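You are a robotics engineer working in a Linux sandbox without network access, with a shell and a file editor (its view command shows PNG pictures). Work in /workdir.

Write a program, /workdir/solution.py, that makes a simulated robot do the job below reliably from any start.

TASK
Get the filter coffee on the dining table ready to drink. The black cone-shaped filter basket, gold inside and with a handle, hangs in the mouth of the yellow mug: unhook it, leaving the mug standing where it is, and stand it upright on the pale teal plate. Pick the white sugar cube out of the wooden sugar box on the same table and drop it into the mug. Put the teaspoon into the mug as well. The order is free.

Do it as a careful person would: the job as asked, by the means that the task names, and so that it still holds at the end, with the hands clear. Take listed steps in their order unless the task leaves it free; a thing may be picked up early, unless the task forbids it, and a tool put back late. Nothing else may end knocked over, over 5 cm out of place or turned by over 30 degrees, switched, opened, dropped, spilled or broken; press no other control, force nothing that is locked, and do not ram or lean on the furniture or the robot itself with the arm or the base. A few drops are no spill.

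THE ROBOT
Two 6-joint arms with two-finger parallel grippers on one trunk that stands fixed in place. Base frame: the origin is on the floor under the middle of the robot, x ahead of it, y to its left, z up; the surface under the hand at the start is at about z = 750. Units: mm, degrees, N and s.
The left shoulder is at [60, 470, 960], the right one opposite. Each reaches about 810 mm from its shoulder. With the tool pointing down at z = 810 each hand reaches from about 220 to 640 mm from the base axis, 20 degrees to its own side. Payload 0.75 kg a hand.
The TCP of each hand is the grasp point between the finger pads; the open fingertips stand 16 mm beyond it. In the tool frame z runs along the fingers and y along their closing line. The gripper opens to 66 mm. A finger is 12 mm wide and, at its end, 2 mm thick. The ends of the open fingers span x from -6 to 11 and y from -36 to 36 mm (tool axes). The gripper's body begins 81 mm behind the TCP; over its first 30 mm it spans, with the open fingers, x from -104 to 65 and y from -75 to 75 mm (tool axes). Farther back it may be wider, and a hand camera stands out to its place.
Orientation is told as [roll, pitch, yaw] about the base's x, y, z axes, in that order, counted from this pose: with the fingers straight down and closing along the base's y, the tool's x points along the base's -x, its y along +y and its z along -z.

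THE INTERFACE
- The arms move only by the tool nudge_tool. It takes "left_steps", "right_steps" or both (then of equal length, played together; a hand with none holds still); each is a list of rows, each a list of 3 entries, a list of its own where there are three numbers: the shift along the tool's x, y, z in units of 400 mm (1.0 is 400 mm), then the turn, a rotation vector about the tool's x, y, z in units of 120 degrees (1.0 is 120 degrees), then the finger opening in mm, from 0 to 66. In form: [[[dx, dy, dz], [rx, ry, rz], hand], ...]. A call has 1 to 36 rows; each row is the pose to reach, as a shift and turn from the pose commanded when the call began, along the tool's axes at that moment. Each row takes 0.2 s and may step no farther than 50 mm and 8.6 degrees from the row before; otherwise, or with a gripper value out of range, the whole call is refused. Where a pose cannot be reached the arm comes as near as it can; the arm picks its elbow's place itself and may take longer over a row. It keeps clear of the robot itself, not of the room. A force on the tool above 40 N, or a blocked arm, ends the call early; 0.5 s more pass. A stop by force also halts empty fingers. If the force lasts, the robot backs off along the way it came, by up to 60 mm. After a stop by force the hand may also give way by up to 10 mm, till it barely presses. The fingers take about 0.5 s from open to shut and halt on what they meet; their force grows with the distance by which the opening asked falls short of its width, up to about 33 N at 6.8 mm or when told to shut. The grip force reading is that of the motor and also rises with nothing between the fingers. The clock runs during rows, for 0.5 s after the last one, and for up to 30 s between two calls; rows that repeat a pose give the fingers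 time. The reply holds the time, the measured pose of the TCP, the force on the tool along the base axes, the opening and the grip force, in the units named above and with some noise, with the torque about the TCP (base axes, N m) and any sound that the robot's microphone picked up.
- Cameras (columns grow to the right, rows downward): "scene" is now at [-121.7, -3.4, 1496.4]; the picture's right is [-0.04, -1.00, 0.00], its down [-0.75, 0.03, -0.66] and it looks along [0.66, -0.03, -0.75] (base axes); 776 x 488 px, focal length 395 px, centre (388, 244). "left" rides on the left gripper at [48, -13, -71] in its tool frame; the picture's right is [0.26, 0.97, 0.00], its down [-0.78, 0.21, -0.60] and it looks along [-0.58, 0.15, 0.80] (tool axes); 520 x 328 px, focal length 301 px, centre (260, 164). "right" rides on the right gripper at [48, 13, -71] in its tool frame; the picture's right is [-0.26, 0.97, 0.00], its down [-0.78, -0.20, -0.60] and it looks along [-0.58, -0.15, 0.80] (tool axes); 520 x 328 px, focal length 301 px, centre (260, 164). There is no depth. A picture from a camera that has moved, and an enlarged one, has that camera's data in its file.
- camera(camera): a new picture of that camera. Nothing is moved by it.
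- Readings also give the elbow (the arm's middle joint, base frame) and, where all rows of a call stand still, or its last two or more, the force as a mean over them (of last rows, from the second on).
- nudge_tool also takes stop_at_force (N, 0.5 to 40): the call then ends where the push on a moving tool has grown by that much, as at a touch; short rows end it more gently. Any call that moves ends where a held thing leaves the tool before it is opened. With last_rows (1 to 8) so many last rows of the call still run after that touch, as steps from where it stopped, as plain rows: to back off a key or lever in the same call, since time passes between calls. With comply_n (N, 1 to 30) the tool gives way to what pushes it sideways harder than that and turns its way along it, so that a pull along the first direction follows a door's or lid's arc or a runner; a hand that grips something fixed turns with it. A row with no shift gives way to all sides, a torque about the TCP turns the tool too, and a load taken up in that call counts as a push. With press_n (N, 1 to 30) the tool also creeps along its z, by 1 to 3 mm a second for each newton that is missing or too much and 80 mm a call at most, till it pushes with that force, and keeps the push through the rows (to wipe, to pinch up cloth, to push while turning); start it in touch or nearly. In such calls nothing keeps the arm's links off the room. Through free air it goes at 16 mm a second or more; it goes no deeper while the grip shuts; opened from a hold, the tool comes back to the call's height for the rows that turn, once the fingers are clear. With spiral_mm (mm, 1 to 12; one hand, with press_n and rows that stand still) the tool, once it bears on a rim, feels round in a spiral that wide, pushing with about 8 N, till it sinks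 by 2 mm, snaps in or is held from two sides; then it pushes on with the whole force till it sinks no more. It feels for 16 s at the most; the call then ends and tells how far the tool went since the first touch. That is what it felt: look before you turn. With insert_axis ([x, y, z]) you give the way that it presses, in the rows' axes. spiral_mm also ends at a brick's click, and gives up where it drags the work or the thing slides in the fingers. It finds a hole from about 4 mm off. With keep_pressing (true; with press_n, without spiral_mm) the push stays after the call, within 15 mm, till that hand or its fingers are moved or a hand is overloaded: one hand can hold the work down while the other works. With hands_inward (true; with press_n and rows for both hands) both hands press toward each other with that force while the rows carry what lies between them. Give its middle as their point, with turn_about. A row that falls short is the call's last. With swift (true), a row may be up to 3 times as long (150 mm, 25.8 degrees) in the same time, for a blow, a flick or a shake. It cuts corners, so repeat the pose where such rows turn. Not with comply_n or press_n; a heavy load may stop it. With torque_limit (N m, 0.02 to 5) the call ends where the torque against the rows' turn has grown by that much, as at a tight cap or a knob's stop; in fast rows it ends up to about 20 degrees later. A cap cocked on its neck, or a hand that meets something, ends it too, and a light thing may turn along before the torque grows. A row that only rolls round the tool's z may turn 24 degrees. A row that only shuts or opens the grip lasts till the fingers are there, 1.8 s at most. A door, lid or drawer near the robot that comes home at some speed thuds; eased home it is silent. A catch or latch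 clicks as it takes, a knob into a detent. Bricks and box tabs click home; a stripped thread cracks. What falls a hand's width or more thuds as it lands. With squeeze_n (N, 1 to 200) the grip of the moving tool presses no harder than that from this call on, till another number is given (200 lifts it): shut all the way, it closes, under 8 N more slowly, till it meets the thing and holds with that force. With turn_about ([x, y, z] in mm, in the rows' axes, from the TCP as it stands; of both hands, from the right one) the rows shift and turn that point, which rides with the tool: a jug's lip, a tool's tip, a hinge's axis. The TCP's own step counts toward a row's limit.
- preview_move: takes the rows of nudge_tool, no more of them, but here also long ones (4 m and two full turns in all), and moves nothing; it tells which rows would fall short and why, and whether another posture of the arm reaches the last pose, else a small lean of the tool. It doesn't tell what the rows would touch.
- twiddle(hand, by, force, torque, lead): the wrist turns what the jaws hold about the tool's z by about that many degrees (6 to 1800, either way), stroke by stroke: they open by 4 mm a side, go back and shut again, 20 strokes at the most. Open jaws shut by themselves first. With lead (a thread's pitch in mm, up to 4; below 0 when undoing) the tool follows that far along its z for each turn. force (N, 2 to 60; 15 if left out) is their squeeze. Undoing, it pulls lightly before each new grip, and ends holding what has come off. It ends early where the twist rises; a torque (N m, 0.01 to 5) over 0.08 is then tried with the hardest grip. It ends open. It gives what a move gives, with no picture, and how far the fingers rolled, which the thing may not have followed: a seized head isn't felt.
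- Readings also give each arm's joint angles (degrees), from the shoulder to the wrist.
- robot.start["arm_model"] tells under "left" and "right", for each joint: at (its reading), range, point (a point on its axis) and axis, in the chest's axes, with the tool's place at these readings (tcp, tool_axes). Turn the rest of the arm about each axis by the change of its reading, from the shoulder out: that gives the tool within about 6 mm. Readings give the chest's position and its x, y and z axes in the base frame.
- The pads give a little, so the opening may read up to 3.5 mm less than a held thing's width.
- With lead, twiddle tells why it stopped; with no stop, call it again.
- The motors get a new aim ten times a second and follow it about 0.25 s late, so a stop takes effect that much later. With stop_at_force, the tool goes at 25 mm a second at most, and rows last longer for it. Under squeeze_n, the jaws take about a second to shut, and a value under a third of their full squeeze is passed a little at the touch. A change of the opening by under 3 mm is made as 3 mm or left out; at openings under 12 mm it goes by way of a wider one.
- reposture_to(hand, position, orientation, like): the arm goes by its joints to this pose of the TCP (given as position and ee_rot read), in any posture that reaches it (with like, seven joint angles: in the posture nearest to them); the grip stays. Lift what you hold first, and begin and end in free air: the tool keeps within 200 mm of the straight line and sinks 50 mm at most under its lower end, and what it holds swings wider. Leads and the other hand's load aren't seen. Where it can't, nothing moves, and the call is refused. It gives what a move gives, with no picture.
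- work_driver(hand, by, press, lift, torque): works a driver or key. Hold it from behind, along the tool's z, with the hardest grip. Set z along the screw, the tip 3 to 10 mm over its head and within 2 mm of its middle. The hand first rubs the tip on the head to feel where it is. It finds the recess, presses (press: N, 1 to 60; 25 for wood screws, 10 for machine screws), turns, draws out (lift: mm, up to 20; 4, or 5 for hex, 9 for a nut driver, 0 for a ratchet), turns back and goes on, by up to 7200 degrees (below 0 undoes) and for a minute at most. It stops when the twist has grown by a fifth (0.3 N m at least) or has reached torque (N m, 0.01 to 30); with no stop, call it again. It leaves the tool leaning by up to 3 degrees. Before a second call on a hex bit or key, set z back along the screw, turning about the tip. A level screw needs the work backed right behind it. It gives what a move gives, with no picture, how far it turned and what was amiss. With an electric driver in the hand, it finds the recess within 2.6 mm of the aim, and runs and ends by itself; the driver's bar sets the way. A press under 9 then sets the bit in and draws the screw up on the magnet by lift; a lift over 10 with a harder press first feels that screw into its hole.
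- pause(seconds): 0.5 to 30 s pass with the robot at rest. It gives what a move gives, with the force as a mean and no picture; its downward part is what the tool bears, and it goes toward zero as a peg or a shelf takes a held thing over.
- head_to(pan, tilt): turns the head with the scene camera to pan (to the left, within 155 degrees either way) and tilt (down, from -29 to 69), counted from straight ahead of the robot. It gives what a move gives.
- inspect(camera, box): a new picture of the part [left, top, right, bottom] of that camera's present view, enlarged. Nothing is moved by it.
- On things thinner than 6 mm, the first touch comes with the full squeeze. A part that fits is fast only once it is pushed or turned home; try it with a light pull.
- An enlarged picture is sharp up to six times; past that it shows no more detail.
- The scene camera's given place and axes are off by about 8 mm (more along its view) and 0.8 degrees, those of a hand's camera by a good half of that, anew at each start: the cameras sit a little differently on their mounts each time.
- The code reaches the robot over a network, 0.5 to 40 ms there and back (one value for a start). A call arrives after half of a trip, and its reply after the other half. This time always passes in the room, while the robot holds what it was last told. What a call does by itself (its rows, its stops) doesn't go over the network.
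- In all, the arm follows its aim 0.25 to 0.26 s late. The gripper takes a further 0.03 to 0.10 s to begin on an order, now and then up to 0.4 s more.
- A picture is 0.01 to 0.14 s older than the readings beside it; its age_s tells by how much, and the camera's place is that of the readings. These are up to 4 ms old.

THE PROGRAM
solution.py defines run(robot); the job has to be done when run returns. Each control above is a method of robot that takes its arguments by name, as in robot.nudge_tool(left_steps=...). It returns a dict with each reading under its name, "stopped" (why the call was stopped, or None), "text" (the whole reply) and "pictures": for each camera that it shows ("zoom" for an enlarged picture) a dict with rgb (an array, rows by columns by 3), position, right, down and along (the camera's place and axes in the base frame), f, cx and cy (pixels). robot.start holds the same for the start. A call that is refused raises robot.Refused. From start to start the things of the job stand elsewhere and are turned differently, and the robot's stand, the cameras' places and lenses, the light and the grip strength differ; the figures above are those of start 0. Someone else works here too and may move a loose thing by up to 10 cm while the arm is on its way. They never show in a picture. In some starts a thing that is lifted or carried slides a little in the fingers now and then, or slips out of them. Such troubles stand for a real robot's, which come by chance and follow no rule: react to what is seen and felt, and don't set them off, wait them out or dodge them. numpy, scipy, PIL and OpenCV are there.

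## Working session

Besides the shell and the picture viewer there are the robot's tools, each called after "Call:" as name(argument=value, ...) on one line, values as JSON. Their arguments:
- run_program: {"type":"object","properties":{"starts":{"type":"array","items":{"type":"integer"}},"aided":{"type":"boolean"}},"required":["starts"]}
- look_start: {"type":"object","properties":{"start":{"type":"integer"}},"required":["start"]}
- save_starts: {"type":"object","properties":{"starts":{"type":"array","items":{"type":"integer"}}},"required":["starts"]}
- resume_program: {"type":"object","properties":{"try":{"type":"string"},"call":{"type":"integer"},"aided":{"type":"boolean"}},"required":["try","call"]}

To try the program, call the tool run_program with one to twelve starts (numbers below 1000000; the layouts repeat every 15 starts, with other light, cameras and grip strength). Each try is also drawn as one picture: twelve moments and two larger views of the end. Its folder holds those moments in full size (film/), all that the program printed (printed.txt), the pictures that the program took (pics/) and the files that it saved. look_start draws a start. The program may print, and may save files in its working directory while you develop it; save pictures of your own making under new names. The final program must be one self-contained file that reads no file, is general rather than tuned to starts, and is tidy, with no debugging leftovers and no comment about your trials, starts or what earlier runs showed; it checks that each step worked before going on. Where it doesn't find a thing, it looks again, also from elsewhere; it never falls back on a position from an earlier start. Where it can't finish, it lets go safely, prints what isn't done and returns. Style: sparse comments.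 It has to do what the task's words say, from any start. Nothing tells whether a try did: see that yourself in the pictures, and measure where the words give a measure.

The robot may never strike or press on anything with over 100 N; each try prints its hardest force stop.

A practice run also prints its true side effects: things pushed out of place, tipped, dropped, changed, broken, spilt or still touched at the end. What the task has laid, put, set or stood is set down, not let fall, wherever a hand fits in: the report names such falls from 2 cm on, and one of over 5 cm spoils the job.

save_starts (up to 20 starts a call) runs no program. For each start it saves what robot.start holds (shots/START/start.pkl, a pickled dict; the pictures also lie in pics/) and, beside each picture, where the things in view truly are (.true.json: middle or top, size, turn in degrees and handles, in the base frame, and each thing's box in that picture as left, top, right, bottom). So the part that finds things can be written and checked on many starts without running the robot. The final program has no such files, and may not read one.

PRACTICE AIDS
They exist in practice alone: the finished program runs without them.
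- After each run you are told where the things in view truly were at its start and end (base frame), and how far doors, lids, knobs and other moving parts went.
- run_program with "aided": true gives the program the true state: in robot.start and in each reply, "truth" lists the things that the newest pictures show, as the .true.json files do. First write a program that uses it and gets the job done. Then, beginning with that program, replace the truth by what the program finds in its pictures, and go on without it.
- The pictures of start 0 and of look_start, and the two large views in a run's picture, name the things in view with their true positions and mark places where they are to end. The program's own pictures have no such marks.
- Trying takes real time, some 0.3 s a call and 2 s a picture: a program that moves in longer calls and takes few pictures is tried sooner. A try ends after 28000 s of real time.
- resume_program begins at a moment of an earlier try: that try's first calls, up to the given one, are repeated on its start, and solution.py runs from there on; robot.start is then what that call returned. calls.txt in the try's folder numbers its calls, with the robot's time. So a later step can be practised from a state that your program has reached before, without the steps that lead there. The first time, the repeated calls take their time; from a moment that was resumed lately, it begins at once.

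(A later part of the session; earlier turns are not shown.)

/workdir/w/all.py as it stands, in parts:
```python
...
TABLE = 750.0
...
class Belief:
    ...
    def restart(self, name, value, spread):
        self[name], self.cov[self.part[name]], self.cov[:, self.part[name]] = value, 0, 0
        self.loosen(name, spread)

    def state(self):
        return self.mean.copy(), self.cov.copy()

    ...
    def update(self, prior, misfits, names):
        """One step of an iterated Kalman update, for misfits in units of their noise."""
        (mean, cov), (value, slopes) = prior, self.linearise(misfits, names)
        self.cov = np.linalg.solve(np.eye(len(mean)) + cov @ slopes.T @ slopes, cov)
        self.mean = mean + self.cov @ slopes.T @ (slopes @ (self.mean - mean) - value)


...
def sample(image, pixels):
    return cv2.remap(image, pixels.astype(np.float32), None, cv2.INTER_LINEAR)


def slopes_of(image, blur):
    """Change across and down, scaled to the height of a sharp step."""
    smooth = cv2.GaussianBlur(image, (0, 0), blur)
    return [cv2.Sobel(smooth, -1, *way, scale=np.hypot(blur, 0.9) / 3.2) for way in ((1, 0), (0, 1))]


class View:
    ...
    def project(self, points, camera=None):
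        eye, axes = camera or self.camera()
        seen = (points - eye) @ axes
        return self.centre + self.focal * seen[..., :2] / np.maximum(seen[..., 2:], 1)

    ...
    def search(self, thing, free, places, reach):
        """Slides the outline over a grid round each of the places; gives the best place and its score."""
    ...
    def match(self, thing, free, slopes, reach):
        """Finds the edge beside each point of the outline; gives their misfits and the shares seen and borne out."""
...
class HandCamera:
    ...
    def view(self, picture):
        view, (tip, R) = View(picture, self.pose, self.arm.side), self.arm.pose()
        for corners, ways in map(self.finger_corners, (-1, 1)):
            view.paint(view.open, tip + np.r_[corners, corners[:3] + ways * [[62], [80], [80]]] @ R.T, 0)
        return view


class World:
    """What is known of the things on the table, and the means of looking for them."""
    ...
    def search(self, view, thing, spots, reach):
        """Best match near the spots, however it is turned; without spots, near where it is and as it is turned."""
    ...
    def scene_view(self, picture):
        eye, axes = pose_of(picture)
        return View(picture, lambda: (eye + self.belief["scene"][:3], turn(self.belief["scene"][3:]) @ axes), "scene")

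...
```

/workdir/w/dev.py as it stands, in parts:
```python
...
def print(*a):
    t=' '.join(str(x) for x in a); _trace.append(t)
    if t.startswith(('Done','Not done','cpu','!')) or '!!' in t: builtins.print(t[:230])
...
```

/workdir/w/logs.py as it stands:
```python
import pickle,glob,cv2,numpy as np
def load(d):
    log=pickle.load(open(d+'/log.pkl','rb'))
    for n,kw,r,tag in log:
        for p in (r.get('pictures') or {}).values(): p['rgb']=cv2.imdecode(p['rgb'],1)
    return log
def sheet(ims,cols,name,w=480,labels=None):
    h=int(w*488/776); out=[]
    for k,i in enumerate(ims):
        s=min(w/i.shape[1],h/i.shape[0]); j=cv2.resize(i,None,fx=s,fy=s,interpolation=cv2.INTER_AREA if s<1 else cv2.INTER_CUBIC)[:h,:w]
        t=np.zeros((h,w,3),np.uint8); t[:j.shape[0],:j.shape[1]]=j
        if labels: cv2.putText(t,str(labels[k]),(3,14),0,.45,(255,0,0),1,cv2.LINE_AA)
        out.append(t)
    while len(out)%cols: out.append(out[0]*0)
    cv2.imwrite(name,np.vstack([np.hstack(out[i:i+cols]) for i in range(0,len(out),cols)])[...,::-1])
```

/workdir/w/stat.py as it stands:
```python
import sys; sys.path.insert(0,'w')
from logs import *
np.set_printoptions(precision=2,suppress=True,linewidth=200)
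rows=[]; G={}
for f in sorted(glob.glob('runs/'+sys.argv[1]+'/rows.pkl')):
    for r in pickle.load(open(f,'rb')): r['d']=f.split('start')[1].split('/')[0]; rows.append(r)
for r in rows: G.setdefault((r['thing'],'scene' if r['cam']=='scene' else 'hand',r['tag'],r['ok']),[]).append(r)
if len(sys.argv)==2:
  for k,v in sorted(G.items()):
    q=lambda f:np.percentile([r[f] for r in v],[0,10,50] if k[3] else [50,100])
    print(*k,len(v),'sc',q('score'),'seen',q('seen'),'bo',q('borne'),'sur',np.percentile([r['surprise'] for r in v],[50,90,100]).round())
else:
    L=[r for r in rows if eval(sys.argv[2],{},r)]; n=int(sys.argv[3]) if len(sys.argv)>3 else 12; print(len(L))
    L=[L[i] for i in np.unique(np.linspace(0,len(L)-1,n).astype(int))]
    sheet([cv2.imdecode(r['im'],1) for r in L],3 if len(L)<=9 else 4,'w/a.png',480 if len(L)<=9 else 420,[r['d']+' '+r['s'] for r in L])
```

```bash
cd /workdir; awk 'f||/scene cube/{f=1;print}' runs/011_start12/trace.txt | grep -v "touch_down$" | grep -v "inspect\|plan right" | cut -c1-170 | head -130
```

```text
     SEE 85 scene cube ok sc 0.57 seen 1.00 bo 0.92 sur 0 [592.5 135.3 755.8   0.   -0.    1. ] [-11.6   1.8   0.2   0.6  -0.2  -0.1]
cube plan left 0.1478060205993399 [ 1.2 28.5  0.1 28.7 -0.2  0.2  4.6] -32.15664697433535
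  #86 t106.4 l 16 [533.7 132.5 828.9] [7.1, -31.5, -7.2] F [-13.4, 13.5, 2.4] gap 29.0 follow travel close_in
     SEE 87 left cube ok sc 0.52 seen 1.00 bo 0.91 sur 3 [591.9 135.4 755.9   0.   -0.    0.9] [-1.6  2.5  0.8 -7.2 -0.9 -2.7]
  #88 t107.8 l 4 [565.8 128.9 809.3] [8.3, -31.9, -8.1] F [-16.9, 15.6, 2.5] gap 29.0 follow glide steer
     SEE 89 left cube ok sc 0.53 seen 1.00 bo 0.97 sur 1 [591.8 135.4 756.    0.   -0.1   0.9] [-0.6  2.8 -0.8 -7.1 -1.  -2.8]
  #90 t109.2 l 4 [580.3 133.3 779.9] [8.4, -31.6, -8.0] F [-15.9, 13.1, 4.9] gap 29.0 follow glide steer
     SEE 91 left cube ok sc 0.41 seen 1.00 bo 0.92 sur 1 [592.1 135.3 756.    0.   -0.1   0.8] [-0.5  2.9 -1.5 -6.9 -1.1 -2.8]
  #92 t110.4 l 3 [592.  131.  761.6] [8.1, -31.2, -8.2] F [-17.6, 15.2, 6.8] gap 29.0 follow glide steer
  #93 t111.3 l 2 [594.4 133.4 762.5] [8.5, -31.7, -8.2] F [6.6, -5.3, -6.7] gap 29.0 follow glide steer
  #94 t112.2 l 2 [593.8 133.4 762.2] [8.3, -31.6, -8.0] F [19.5, -16.7, -7.4] gap 29.0 follow glide steer
  #95 t113.1 l 2 [592.9 132.2 762.3] [8.3, -31.6, -8.2] F [16.7, -14.0, -6.7] gap 29.0 follow glide steer
     SEE 96 left cube NO sc 0.09 seen 0.83 bo 0.70 sur 0 [593.1 135.5 756.    0.   -0.1   0.5] [-0.5  2.9 -1.5 -6.9 -1.1 -2.8]
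  #97 t115.1 l 7 [561.1 132.5 817.2] [8.5, -31.8, -8.0] F [18.1, -15.8, -7.1] gap 29.0 follow glide shift
  #98 t116.6 l 5 [557.6 133.6 858.5] [8.7, -31.3, -7.7] F [-1.6, 1.1, -9.2] gap 29.0 follow glide shift
  #99 t120.4 l 16 [ 332.2  394.5 1080.2] [6.4, -1.0, -2.1] F [13.4, -5.8, 6.6] gap 29.0 follow travel park
     SEE 100 scene mug ok sc 0.45 seen 1.00 bo 0.80 sur -0 [513.5 -33.4 750.1  -0.   -0.2  -6.8] [-11.    1.4   0.8   0.6  -0.1  -0. ]
     SEE 101 scene box ok sc 0.55 seen 1.00 bo 0.94 sur -1 [606.4 135.  749.8  -0.1   0.5  -0.4] [-11.2   1.3   0.5   0.6  -0.1  -0. ]
     SEE 102 scene cube ok sc 0.57 seen 1.00 bo 0.91 sur 0 [591.7 135.4 756.    0.   -0.1   0.8] [-11.2   1.4   0.6   0.6  -0.1  -0. ]
cube plan left 0.14562894516641225 [ 0.9 28.9  0.3 28.3 -0.2 -0.   4.4] -32.183255026542746
  #103 t126.5 l 16 [526.1 132.1 837.8] [7.8, -31.9, -7.7] F [-13.7, 14.3, 3.1] gap 29.0 follow travel close_in
     SEE 104 left cube ok sc 0.52 seen 1.00 bo 0.95 sur 0 [591.5 135.4 756.    0.   -0.1   0.9] [ 0.2  2.9 -2.1 -7.  -1.2 -2.8]
  #105 t128.1 l 5 [565.3 129.5 810.3] [8.3, -32.1, -8.5] F [-17.4, 15.2, 2.6] gap 29.0 follow glide steer
     SEE 106 left cube ok sc 0.56 seen 1.00 bo 0.93 sur 0 [591.6 135.2 756.    0.   -0.1   0.8] [ 0.5  3.2 -2.4 -7.  -1.2 -2.6]
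  #107 t129.5 l 4 [582.6 131.1 780. ] [8.9, -31.9, -8.0] F [-18.5, 17.1, 2.4] gap 29.0 follow glide steer
  #108 t130.4 l 2 [581.2 131.2 778.9] [8.9, -31.4, -8.0] F [11.5, -11.3, -6.2] gap 29.0 follow glide steer
  #109 t131.3 l 2 [578.5 133.1 777.5] [8.9, -31.5, -8.4] F [18.6, -17.2, -7.6] gap 29.0 follow glide steer
  #110 t132.2 l 2 [580.  131.7 784.4] [8.4, -32.1, -8.1] F [7.5, -7.6, -7.9] gap 29.0 follow glide steer
     SEE 111 left cube ok sc 0.49 seen 1.00 bo 0.93 sur 0 [591.5 135.1 756.    0.   -0.1   0.9] [ 0.7  3.2 -2.4 -7.1 -1.2 -2.5]
  #112 t133.4 l 3 [587.7 130.8 762.2] [8.9, -31.5, -8.3] F [-18.7, 14.4, 5.6] gap 29.0 follow glide steer
  #113 t134.3 l 2 [589.8 131.2 761.7] [8.6, -31.7, -8.2] F [-17.5, 13.2, 6.6] gap 29.0 follow glide steer
  #114 t135.3 l 2 [592.5 132.9 762.7] [8.7, -32.1, -8.0] F [-0.3, -0.3, -3.0] gap 29.0 follow glide steer
  #115 t136.3 l 2 [591.8 133.2 761.8] [8.6, -32.3, -8.1] F [12.5, -8.6, -4.9] gap 29.0 follow glide steer
     SEE 116 left cube NO sc 0.05 seen 0.45 bo 0.42 sur 0 [597.9 148.5 756.    0.   -0.1  -1.4] [ 0.7  3.2 -2.4 -7.1 -1.2 -2.5]
  #117 t138.3 l 7 [559.4 135.2 813.9] [8.9, -32.0, -8.3] F [18.0, -15.4, -7.3] gap 29.0 follow glide shift
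  #118 t139.8 l 5 [557.2 136.2 854.9] [9.5, -31.8, -7.6] F [-1.8, 1.7, -9.1] gap 29.0 follow glide shift
  #119 t143.5 l 16 [ 330.   395.2 1081. ] [6.3, -0.9, -1.8] F [13.0, -5.9, 5.2] gap 29.0 follow travel park
     SEE 120 scene mug ok sc 0.45 seen 1.00 bo 0.81 sur -1 [513.4 -33.5 750.1  -0.   -0.3  -6.8] [-11.    1.4   0.9   0.6  -0.1  -0. ]
     SEE 121 scene box ok sc 0.56 seen 1.00 bo 0.93 sur -0 [606.8 134.8 749.8  -0.1   0.6  -0.3] [-11.1   1.4   0.7   0.6  -0.1  -0. ]
     SEE 122 scene cube ok sc 0.56 seen 1.00 bo 0.85 sur 0 [592.2 135.1 756.    0.1  -0.2   0.9] [-11.1   1.4   0.8   0.6  -0.1  -0. ]
cube plan left 0.1319008402501703 [-0.1 27.  -0.9 30.5  0.2 -0.7  4.2] -32.183681282099414
  #123 t149.7 l 16 [528.6 131.9 840.7] [6.5, -30.1, -8.0] F [-10.5, 9.8, 2.5] gap 29.0 follow travel close_in
     SEE 124 left cube ok sc 0.54 seen 1.00 bo 0.94 sur 0 [592.1 135.2 756.    0.1  -0.2   0.9] [ 1.6  2.2 -2.  -7.2 -1.3 -2.4]
  #125 t151.3 l 5 [566.2 133.2 809.1] [7.3, -30.1, -8.1] F [-17.9, 16.2, 2.5] gap 29.0 follow glide steer
     SEE 126 left cube ok sc 0.51 seen 1.00 bo 0.94 sur 1 [592.4 135.2 756.    0.1  -0.2   0.9] [ 1.3  2.2 -2.4 -7.1 -1.3 -2.4]
  #127 t152.7 l 4 [580.7 130.8 781.9] [7.3, -29.4, -8.2] F [-19.4, 14.5, 5.1] gap 29.0 follow glide steer
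     SEE 128 left cube ok sc 0.47 seen 1.00 bo 0.95 sur 0 [592.5 135.2 756.    0.1  -0.2   0.9] [ 1.3  2.2 -2.4 -7.1 -1.3 -2.4]
  #129 t153.9 l 3 [591.6 133.5 762.3] [7.1, -29.8, -8.2] F [-17.7, 14.2, 5.9] gap 29.0 follow glide steer
     SEE 130 left cube ok sc 0.33 seen 1.00 bo 0.83 sur 1 [592.8 135.1 756.    0.1  -0.2   0.8] [ 0.8  2.2 -2.1 -7.  -1.4 -2.4]
  #131 t154.9 l 2 [593.3 132.6 761.5] [7.1, -29.8, -8.1] F [-20.3, 16.0, 4.1] gap 29.0 follow glide steer
  #132 t155.8 l 2 [592.2 132.6 761.7] [7.3, -29.6, -8.1] F [4.7, -3.6, -5.7] gap 29.0 follow glide steer
  #133 t156.9 l 2 [592.6 131.8 762.3] [7.2, -29.7, -8.2] F [11.1, -9.4, -0.1] gap 15.0 grip take move_cube
  #134 t159.3 l 9 [560.2 134.1 821.9] [7.4, -29.8, -8.3] F [20.2, -16.0, -6.8] gap 15.0 follow glide shift
      * sugar cube [558.0, 140.0, 822.0] yaw 0.0 tilt 0 [816.0, 828.0]
  #135 t160.8 l 5 [560.  134.7 864.1] [7.6, -29.6, -7.6] F [-1.6, 2.8, -10.0] gap 15.0 follow glide shift
      * sugar cube [558.0, 140.0, 864.0] yaw 0.0 tilt 0 [858.0, 870.0]
mug plan left 0.010565355504455778 [513.5 -33.5 845.1] [-47.3  29.9 -47.7  -5.6  34.8  21.2]
  #136 t163.9 l 13 [512.2 -34.1 891.9] [9.2, -36.6, -67.0] F [-15.9, 16.9, 0.4] gap 15.0 follow travel into_mug
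      * sugar cube [517.0, -28.0, 904.0] yaw -57.0 tilt 13 [896.0, 911.0]
     SEE 137 scene mug ok sc 0.44 seen 1.00 bo 0.80 sur -1 [513.4 -33.5 750.1  -0.   -0.3  -3.9] [-10.9   1.5   0.9   0.6  -0.1  -0.1]
  #138 t165.8 l 6 [513.4 -38.5 852. ] [9.9, -37.0, -68.4] F [4.6, -4.2, 5.0] gap 15.0 follow glide steer
      * sugar cube [520.0, -32.0, 863.0] yaw -58.0 tilt 13 [856.0, 871.0]
  #139 t166.7 l 2 [510.9 -37.5 847. ] [9.4, -36.7, -68.2] F [3.6, -5.7, 5.7] gap 15.0 follow glide steer
      * sugar cube [518.0, -31.0, 858.0] yaw -58.0 tilt 13 [851.0, 866.0]
  #140 t167.6 l 2 [510.8 -37.  845.6] [9.5, -36.6, -68.3] F [4.0, -5.4, 4.2] gap 29.9 grip let_go move_cube
      * sugar cube [529.0, -29.0, 764.0] yaw 14.0 tilt 90 [756.0, 772.0]
  #141 t169.5 l 7 [489.2  -1.2 892.2] [8.9, -36.3, -68.1] F [17.5, -19.0, -2.3] gap 29.9 follow glide shift
      * sugar cube [530.0, -29.0, 764.0] yaw 18.0 tilt 90 [756.0, 772.0]
  #142 t173.7 l 18 [ 330.9  395.6 1078.4] [6.3, -0.4, -1.9] F [13.2, -5.6, 5.9] gap 29.9 follow travel park
     SEE 143 scene cube NO sc 0.07 seen 0.16 bo 0.73 sur 0 [576.9 -73.  750.1   0.   -0.   -7.9] [-10.9   1.5   0.9   0.6  -0.1  -0.1]
     SEE 145 scene spoon NO sc 0.53 seen 1.00 bo 0.55 sur 0 [ 435.1 -181.8  750.    -0.     0.    83.2] [-10.9   1.5   0.9   0.6  -0.1  -0.1]
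     SEE 146 scene spoon NO sc 0.40 seen 0.73 bo 0.57 sur 0 [ 715.6 -346.6  750.     0.    -0.   166.5] [-10.9   1.5   0.9   0.6  -0.1  -0.1]
     SEE 147 scene spoon NO sc 0.38 seen 0.62 bo 0.68 sur 0 [ 929.  -398.1  750.    -0.    -0.   -12.2] [-10.9   1.5   0.9   0.6  -0.1  -0.1]
overlook right 0.024701348282053396 [309.6 -96.1 936.9] [ 63.7  52.4 -63.7 -14.   88.1 -78.1]
  #148 t196.0 r 27 [308.  -97.1 939.7] [6.6, 15.4, 144.2] F [-8.1, -18.2, -3.7] gap 66.0 follow travel overlook
  #149 camera right None
     SEE 149 right plate ok sc 0.10 seen 0.29 bo 0.60 sur 1 [350.8 171.5 750.1  -0.   -0.4   0.2] [ 2.  -0.8 -1.4 -2.2 -0.2  3.2]
     SEE 150 right spoon NO sc 0.00 seen 0.00 bo 0.00 sur 0 [ 210. -210.  750.    0.    0. -180.] [ 2.  -0.8 -1.4 -2.2 -0.2  3.2]
  #151 t202.7 r 27 [ 329.6 -400.1 1083.3] [2.6, 0.6, 3.7] F [12.7, 3.7, 5.9] gap 66.0 follow travel park
overlook left 0.0406319386753344 [308.5  97.1 947.1] [-66.9  53.  -64.1  20.7  89.1  74.9]
  #152 t208.8 l 27 [308.   96.6 950.7] [-5.0, 22.2, -144.6] F [-7.5, 18.3, -2.2] gap 66.0 follow travel overlook
  #153 camera left None
     SEE 153 left plate ok sc 0.25 seen 0.38 bo 1.00 sur 7 [352.1 171.9 750.1  -0.   -0.4  -0. ] [-3.7 -1.4 -2.3 -8.1 -1.5 -2.3]
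     SEE 154 left spoon NO sc 0.04 seen 0.15 bo 0.05 sur 0 [262.3 105.3 750.    0.    0.  153.6] [-3.7 -1.4 -2.3 -8.1 -1.5 -2.3]
  #155 t215.5 l 27 [ 333.4  399.9 1079.5] [7.3, -0.8, -1.8] F [13.3, -5.8, 6.4] gap 66.0 follow travel park
overlook right 0.008579648854729376 [ 336.1 -304.1  939.4] [ 18.4  74.3 -96.9  19.   80.   30.7]
  #156 t217.8 r 8 [ 335.  -302.9  945.8] [9.5, 20.2, -15.5] F [3.3, -0.5, 7.0] gap 66.0 follow travel overlook
  #157 camera right None
     SEE 158 right spoon NO sc 0.04 seen 0.23 bo 0.06 sur 0 [ 419.5 -192.4  750.    -0.     0.    48.3] [ 1.7 -0.9 -1.3 -2.2 -0.2  3.5]
  #159 t220.7 r 8 [ 325.7 -399.  1079.3] [2.9, 1.2, 3.8] F [-0.1, 0.8, -8.6] gap 66.0 follow travel park
overlook left 0.022223280924424813 [334.1 304.4 948.1] [-24.9  75.  -93.6  -7.7  81.9 -36. ]
  #160 t223.0 l 8 [336.7 307.7 953.2] [-0.4, 12.5, 12.6] F [3.1, -0.2, 6.6] gap 66.0 follow travel overlook
  #161 camera left None
     SEE 161 left basket ok sc 0.18 seen 0.35 bo 0.63 sur 23 [355.  176.9 754.2  -0.8   0.1   0. ] [ 4.4 -6.2  2.1 -9.5 -1.6 -2.8]
     SEE 161 left plate ok sc 0.16 seen 0.24 bo 1.03 sur 5 [351.  170.2 750.1  -0.1  -0.4   0.3] [ 4.2 -5.9  0.9 -9.4 -2.  -3.5]
     SEE 162 left spoon NO sc 0.01 seen 0.09 bo 0.07 sur 0 [267.2 222.2 750.   -0.    0.   45.1] [ 4.2 -5.9  0.9 -9.4 -2.  -3.5]
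  #163 t226.0 l 8 [ 324.1  407.3 1073.9] [9.0, -0.1, -2.5] F [1.0, -0.6, -9.3] gap 66.0 follow travel park
overlook right 0.11791416613777761 [ 503.4 -118.3  950.7] [ 33.6  51.4 -61.2  14.   60.3 117.3]
  #164 t230.5 r 19 [ 499.6 -118.6  954.7] [10.8, 21.1, -86.2] F [-16.5, -11.8, -3.2] gap 66.0 follow travel overlook
  #165 camera right None
     SEE 165 right mug ok sc 0.11 seen 0.37 bo 0.45 sur 5 [513.3 -33.5 750.1  -0.1  -0.3  -3.9] [ 1.9 -7.  -1.8 -2.6 -0.1  3.2]
     SEE 166 right spoon ok sc 0.32 seen 0.61 bo 0.86 sur 0 [ 442.3 -182.9  750.    -0.    -0.    89.4] [ 2.  -7.1 -1.  -2.6 -0.   3.2]
  #167 t235.7 r 19 [ 328.3 -393.3 1082.2] [3.3, 0.6, 3.2] F [13.1, 4.8, 6.0] gap 66.0 follow travel park
     SEE 168 scene mug ok sc 0.44 seen 1.00 bo 0.79 sur -1 [513.2 -33.8 750.1  -0.1  -0.4  -2.9] [-10.8   3.    1.2   0.5  -0.1  -0.1]
  #170 t240.4 r 19 [ 439.9 -238.5  845. ] [1.5, 30.3, -88.6] F [4.0, -0.2, 5.9] gap 29.9 follow travel close_in
     SEE 171 right spoon ok sc 0.30 seen 0.54 bo 1.00 sur 2 [ 444.3 -184.1  750.    -0.    -0.    89.9] [ 0.2 -5.9 -1.3 -2.9  0.1  2.7]
  #172 t242.0 r 5 [ 441.7 -238.1  793.3] [0.2, 29.9, -89.7] F [-12.0, -5.0, 4.8] gap 29.9 follow glide steer
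     SEE 173 right spoon ok sc 0.24 seen 0.43 bo 1.00 sur 1 [ 444.3 -184.5  750.    -0.    -0.    90. ] [ 0.4 -5.3 -1.9 -3.1  0.1  2.8]
  #174 t243.2 r 3 [ 443.6 -225.9  768.5] [0.8, 30.0, -89.4] F [-10.7, -5.9, 5.9] gap 29.9 follow glide steer
     SEE 175 right spoon ok sc 0.25 seen 0.46 bo 1.00 sur 0 [ 444.4 -184.6  750.    -0.    -0.    90. ] [ 0.4 -5.1 -2.4 -3.1  0.1  2.8]
  #176 t244.2 r 2 [ 443.9 -221.9  762. ] [0.9, 29.6, -89.5] F [-11.6, -6.2, 5.8] gap 29.9 follow glide steer
  #182 t249.5 r 1 [ 445.1 -216.8  756.9] [1.2, 30.0, -89.5] F [3.8, 4.8, 4.5] gap 31.1 touch_down move_spoon place_spoon
  #183 t250.6 r 2 [ 443.7 -219.4  757.1] [0.4, 29.8, -89.8] F [2.3, 1.4, 5.7] gap 10.8 grip take move_spoon
  #184 t252.9 r 9 [ 441.1 -220.9  820.1] [-0.5, 29.3, -90.0] F [-2.7, -0.7, -9.5] gap 10.8 follow glide shift
      * teaspoon [437.0, -183.0, 816.0] yaw 91.0 tilt 1 [811.0, 820.0]
  #185 t254.4 r 5 [ 439.3 -221.6  866.7] [-0.6, 29.7, -89.5] F [-0.6, 0.5, -9.2] gap 10.8 follow glide shift
      * teaspoon [436.0, -184.0, 862.0] yaw 91.0 tilt 1 [858.0, 866.0]
  #186 t261.8 r 34 [517.9  10.9 971.3] [0.1, -50.4, 85.2] F [-23.4, -18.5, -4.2] gap 10.8 follow travel into_mug
      * teaspoon [514.0, 6.0, 929.0] yaw -98.0 tilt 76 [864.0, 994.0]
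     SEE 187 scene mug ok sc 0.43 seen 1.00 bo 0.77 sur -1 [513.5 -34.  750.1  -0.1  -0.4  -2.3] [-10.6   2.6   1.2   0.5  -0.   -0.1]
  #188 t264.8 r 12 [514.3 -11.3 875. ] [-0.5, -50.3, 85.4] F [4.5, 2.9, 5.2] gap 10.8 follow glide steer
      * sugar cube [530.0, -29.0, 764.0] yaw 14.0 tilt 90 [756.0, 772.0]
      * teaspoon [508.0, -16.0, 834.0] yaw -96.0 tilt 77 [769.0, 898.0]
  #189 t265.7 r 2 [514.6 -13.1 869.9] [-0.7, -50.2, 85.0] F [4.2, 3.6, 5.1] gap 10.8 follow glide steer
      * teaspoon [508.0, -18.0, 828.0] yaw -96.0 tilt 77 [764.0, 893.0]
  #190 t266.9 r 2 [514.1 -14.  867.4] [-0.7, -50.1, 84.9] F [-1.3, -0.9, 3.8] gap 35.9 grip let_go move_spoon
      * sugar cube [530.0, -29.0, 764.0] yaw 11.0 tilt 90 [756.0, 772.0]
      * teaspoon [510.0, -23.0, 808.0] yaw -102.0 tilt 56 [752.0, 865.0]
  #191 t268.6 r 6 [513.5 -15.5 910.3] [0.3, -50.0, 84.0] F [-3.1, -0.8, -8.2] gap 35.9 follow glide shift
  #192 t272.9 r 19 [ 332.3 -394.3 1081. ] [3.8, 0.6, 3.6] F [13.6, 3.1, 6.2] gap 35.9 follow travel park
```

```bash
cd /workdir; python w/stat.py '01[01]_*' 'thing=="cube" and (not ok or score<0.35)' 16
```

```text
30
```

View /workdir/w/a.png

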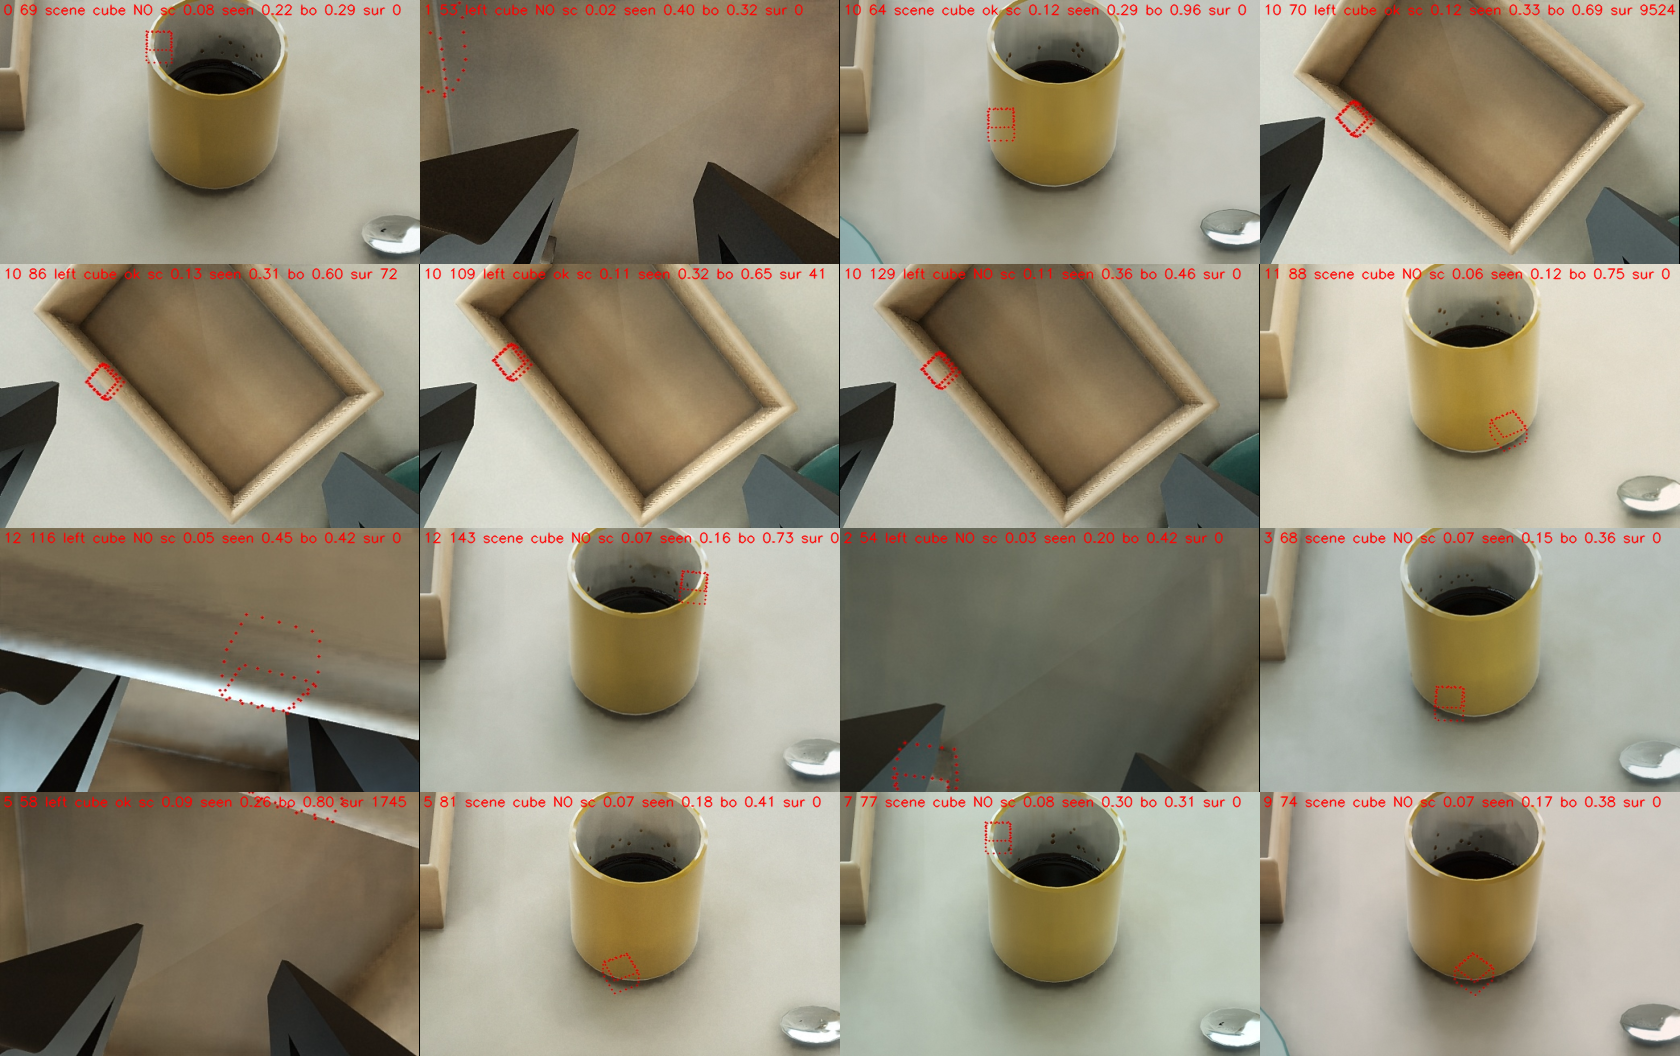

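```bash
cd /workdir; python w/stat.py '01[01]_*' 'thing=="spoon" and d=="12" and tag=="wide"' 9
```

```text
8
```

View /workdir/w/a.png

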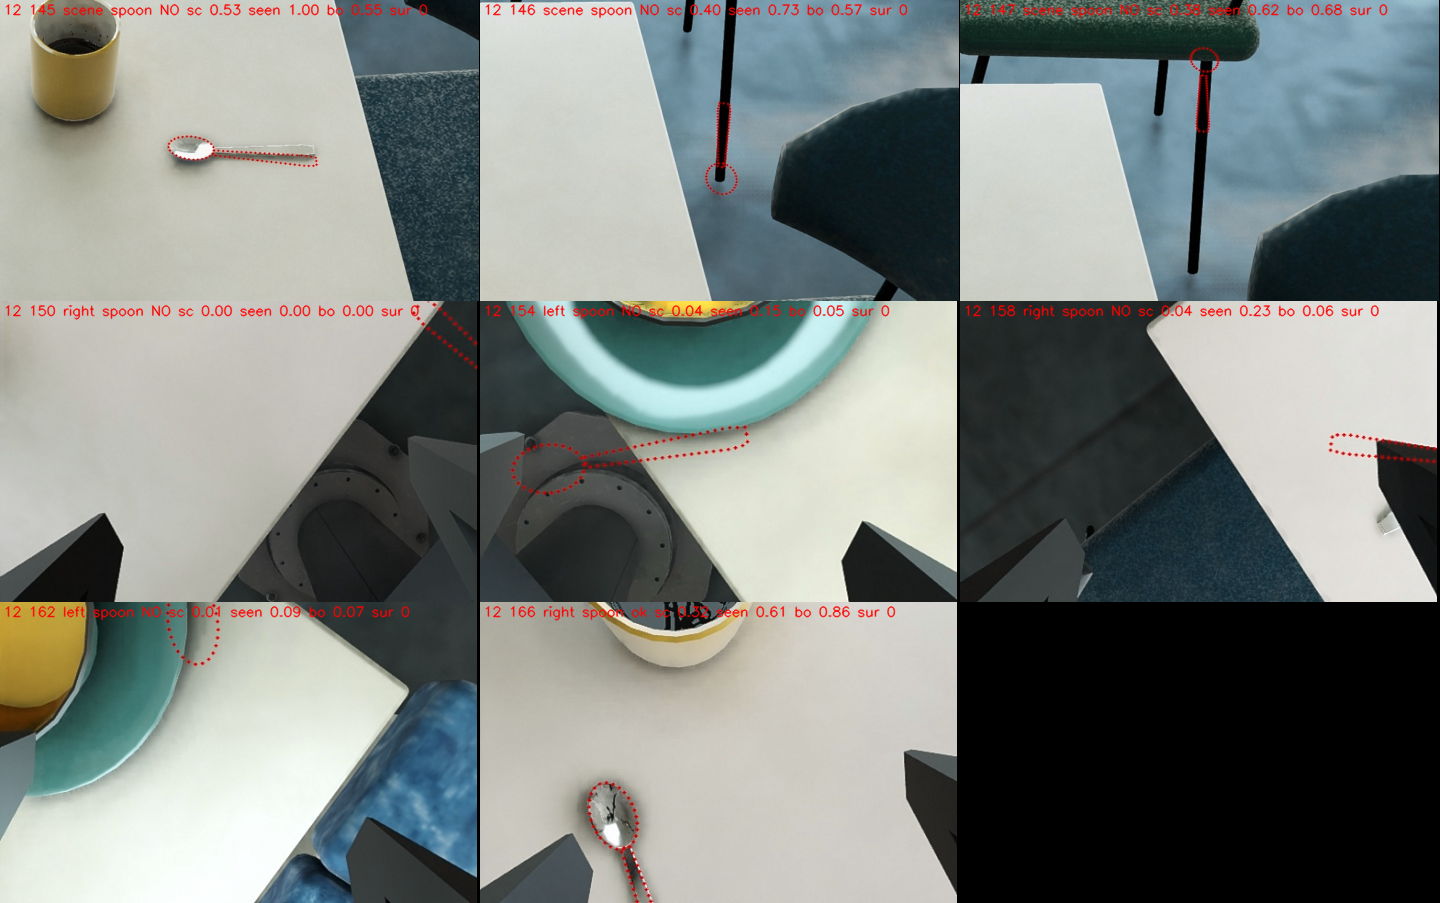

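```bash
cd /workdir; cat > w/t12.py <<'E'
import sys,time; sys.path.insert(0,'w')
from logs import *
exec(open('w/all.py').read()); np.set_printoptions(precision=1,suppress=True,linewidth=200)
log=load('runs/011_start12')
class Rb: start=log[0][2]
w=World(Rb); w.belief.restart('scene',[-10.9,1.5,.9,.6,-.1,-.1],[2,2,2,.1,.1,.1]); v=w.scene_view(log[145][2]['pictures']['zoom']); t=w.spoon
free=w.free(v,t,np.array([0,0,750.])); slopes=slopes_of(v.logs,1.2); b=w.belief
for yaw in range(76,104,2):
    place,score=v.search(t,free,np.array([[440,-180,750,0,0,yaw]],float),40)
    out=[]
    for sched in ((2.5,2,1.5,1,.6,0),(1,1,.6,0),(0,0,0,0)):
        before=b.state(); b.restart('spoon',place,t.SPREAD); fresh=b.state()
        for steps in sched:
            m,seen,bo=v.match(t,free,slopes,steps*t.STEP); b.update(fresh,m,('scene','spoon'))
        out.append('%.1f/%.2f'%(b['spoon'][5],bo)); b.mean,b.cov=before
    print(yaw,'%.2f'%score,place[:2],out)
ims=[]
for d in sorted(glob.glob('runs/01[01]_*')):
    log=load(d); w=World(type('R',(),{'start':log[0][2]})); view=w.scene_view(log[4][2]['pictures']['scene'])
    grid = np.stack(np.meshgrid(np.arange(150, 1100, 5.), np.arange(-600, 600, 5.), [TABLE]), -1)[:, :, 0]
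    red = sample(view.logs[..., 0], view.project(grid))
    bright = cv2.morphologyEx((red > np.percentile(red, 80) - 0.3).astype(np.uint8), cv2.MORPH_OPEN, np.ones((7,7)))
    hull=cv2.convexHull(max(cv2.findContours(bright, cv2.RETR_EXTERNAL, cv2.CHAIN_APPROX_SIMPLE)[0], key=cv2.contourArea))
    im=(np.exp(sample(view.logs,view.project(grid)))-25).clip(0,255).astype(np.uint8); cv2.polylines(im,[hull],True,(255,0,0)); ims.append(np.ascontiguousarray(im.transpose(1,0,2)[::-1,::-1]))
sheet(ims,5,'w/a.png',330)
E
python w/t12.py
```

```text
76 0.31 [ 432. -180.] ['78.8/0.44', '77.5/0.39', '77.4/0.39']
78 0.37 [ 432. -182.] ['79.0/0.45', '78.8/0.43', '78.7/0.43']
80 0.42 [ 434. -180.] ['82.3/0.52', '81.2/0.42', '81.3/0.41']
82 0.48 [ 436. -182.] ['83.0/0.55', '82.8/0.53', '82.8/0.53']
84 0.52 [ 436. -182.] ['83.1/0.54', '83.2/0.51', '83.2/0.51']
86 0.48 [ 436. -182.] ['83.3/0.51', '84.5/0.44', '84.7/0.45']
88 0.50 [ 440. -182.] ['89.7/0.92', '89.6/0.93', '89.6/0.93']
90 0.56 [ 442. -182.] ['89.7/0.92', '89.8/0.91', '89.9/0.91']
92 0.48 [ 442. -184.] ['89.7/0.93', '90.0/0.87', '90.0/0.87']
94 0.39 [ 436. -182.] ['94.3/0.45', '94.2/0.43', '94.2/0.42']
96 0.39 [ 438. -184.] ['94.3/0.51', '95.2/0.45', '95.3/0.45']
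98 0.38 [ 434. -180.] ['96.5/0.41', '97.5/0.37', '97.5/0.37']
100 0.33 [ 436. -180.] ['97.2/0.40', '99.1/0.27', '99.1/0.27']
102 0.22 [ 434. -180.] ['100.1/0.31', '101.3/0.27', '101.3/0.29']
```

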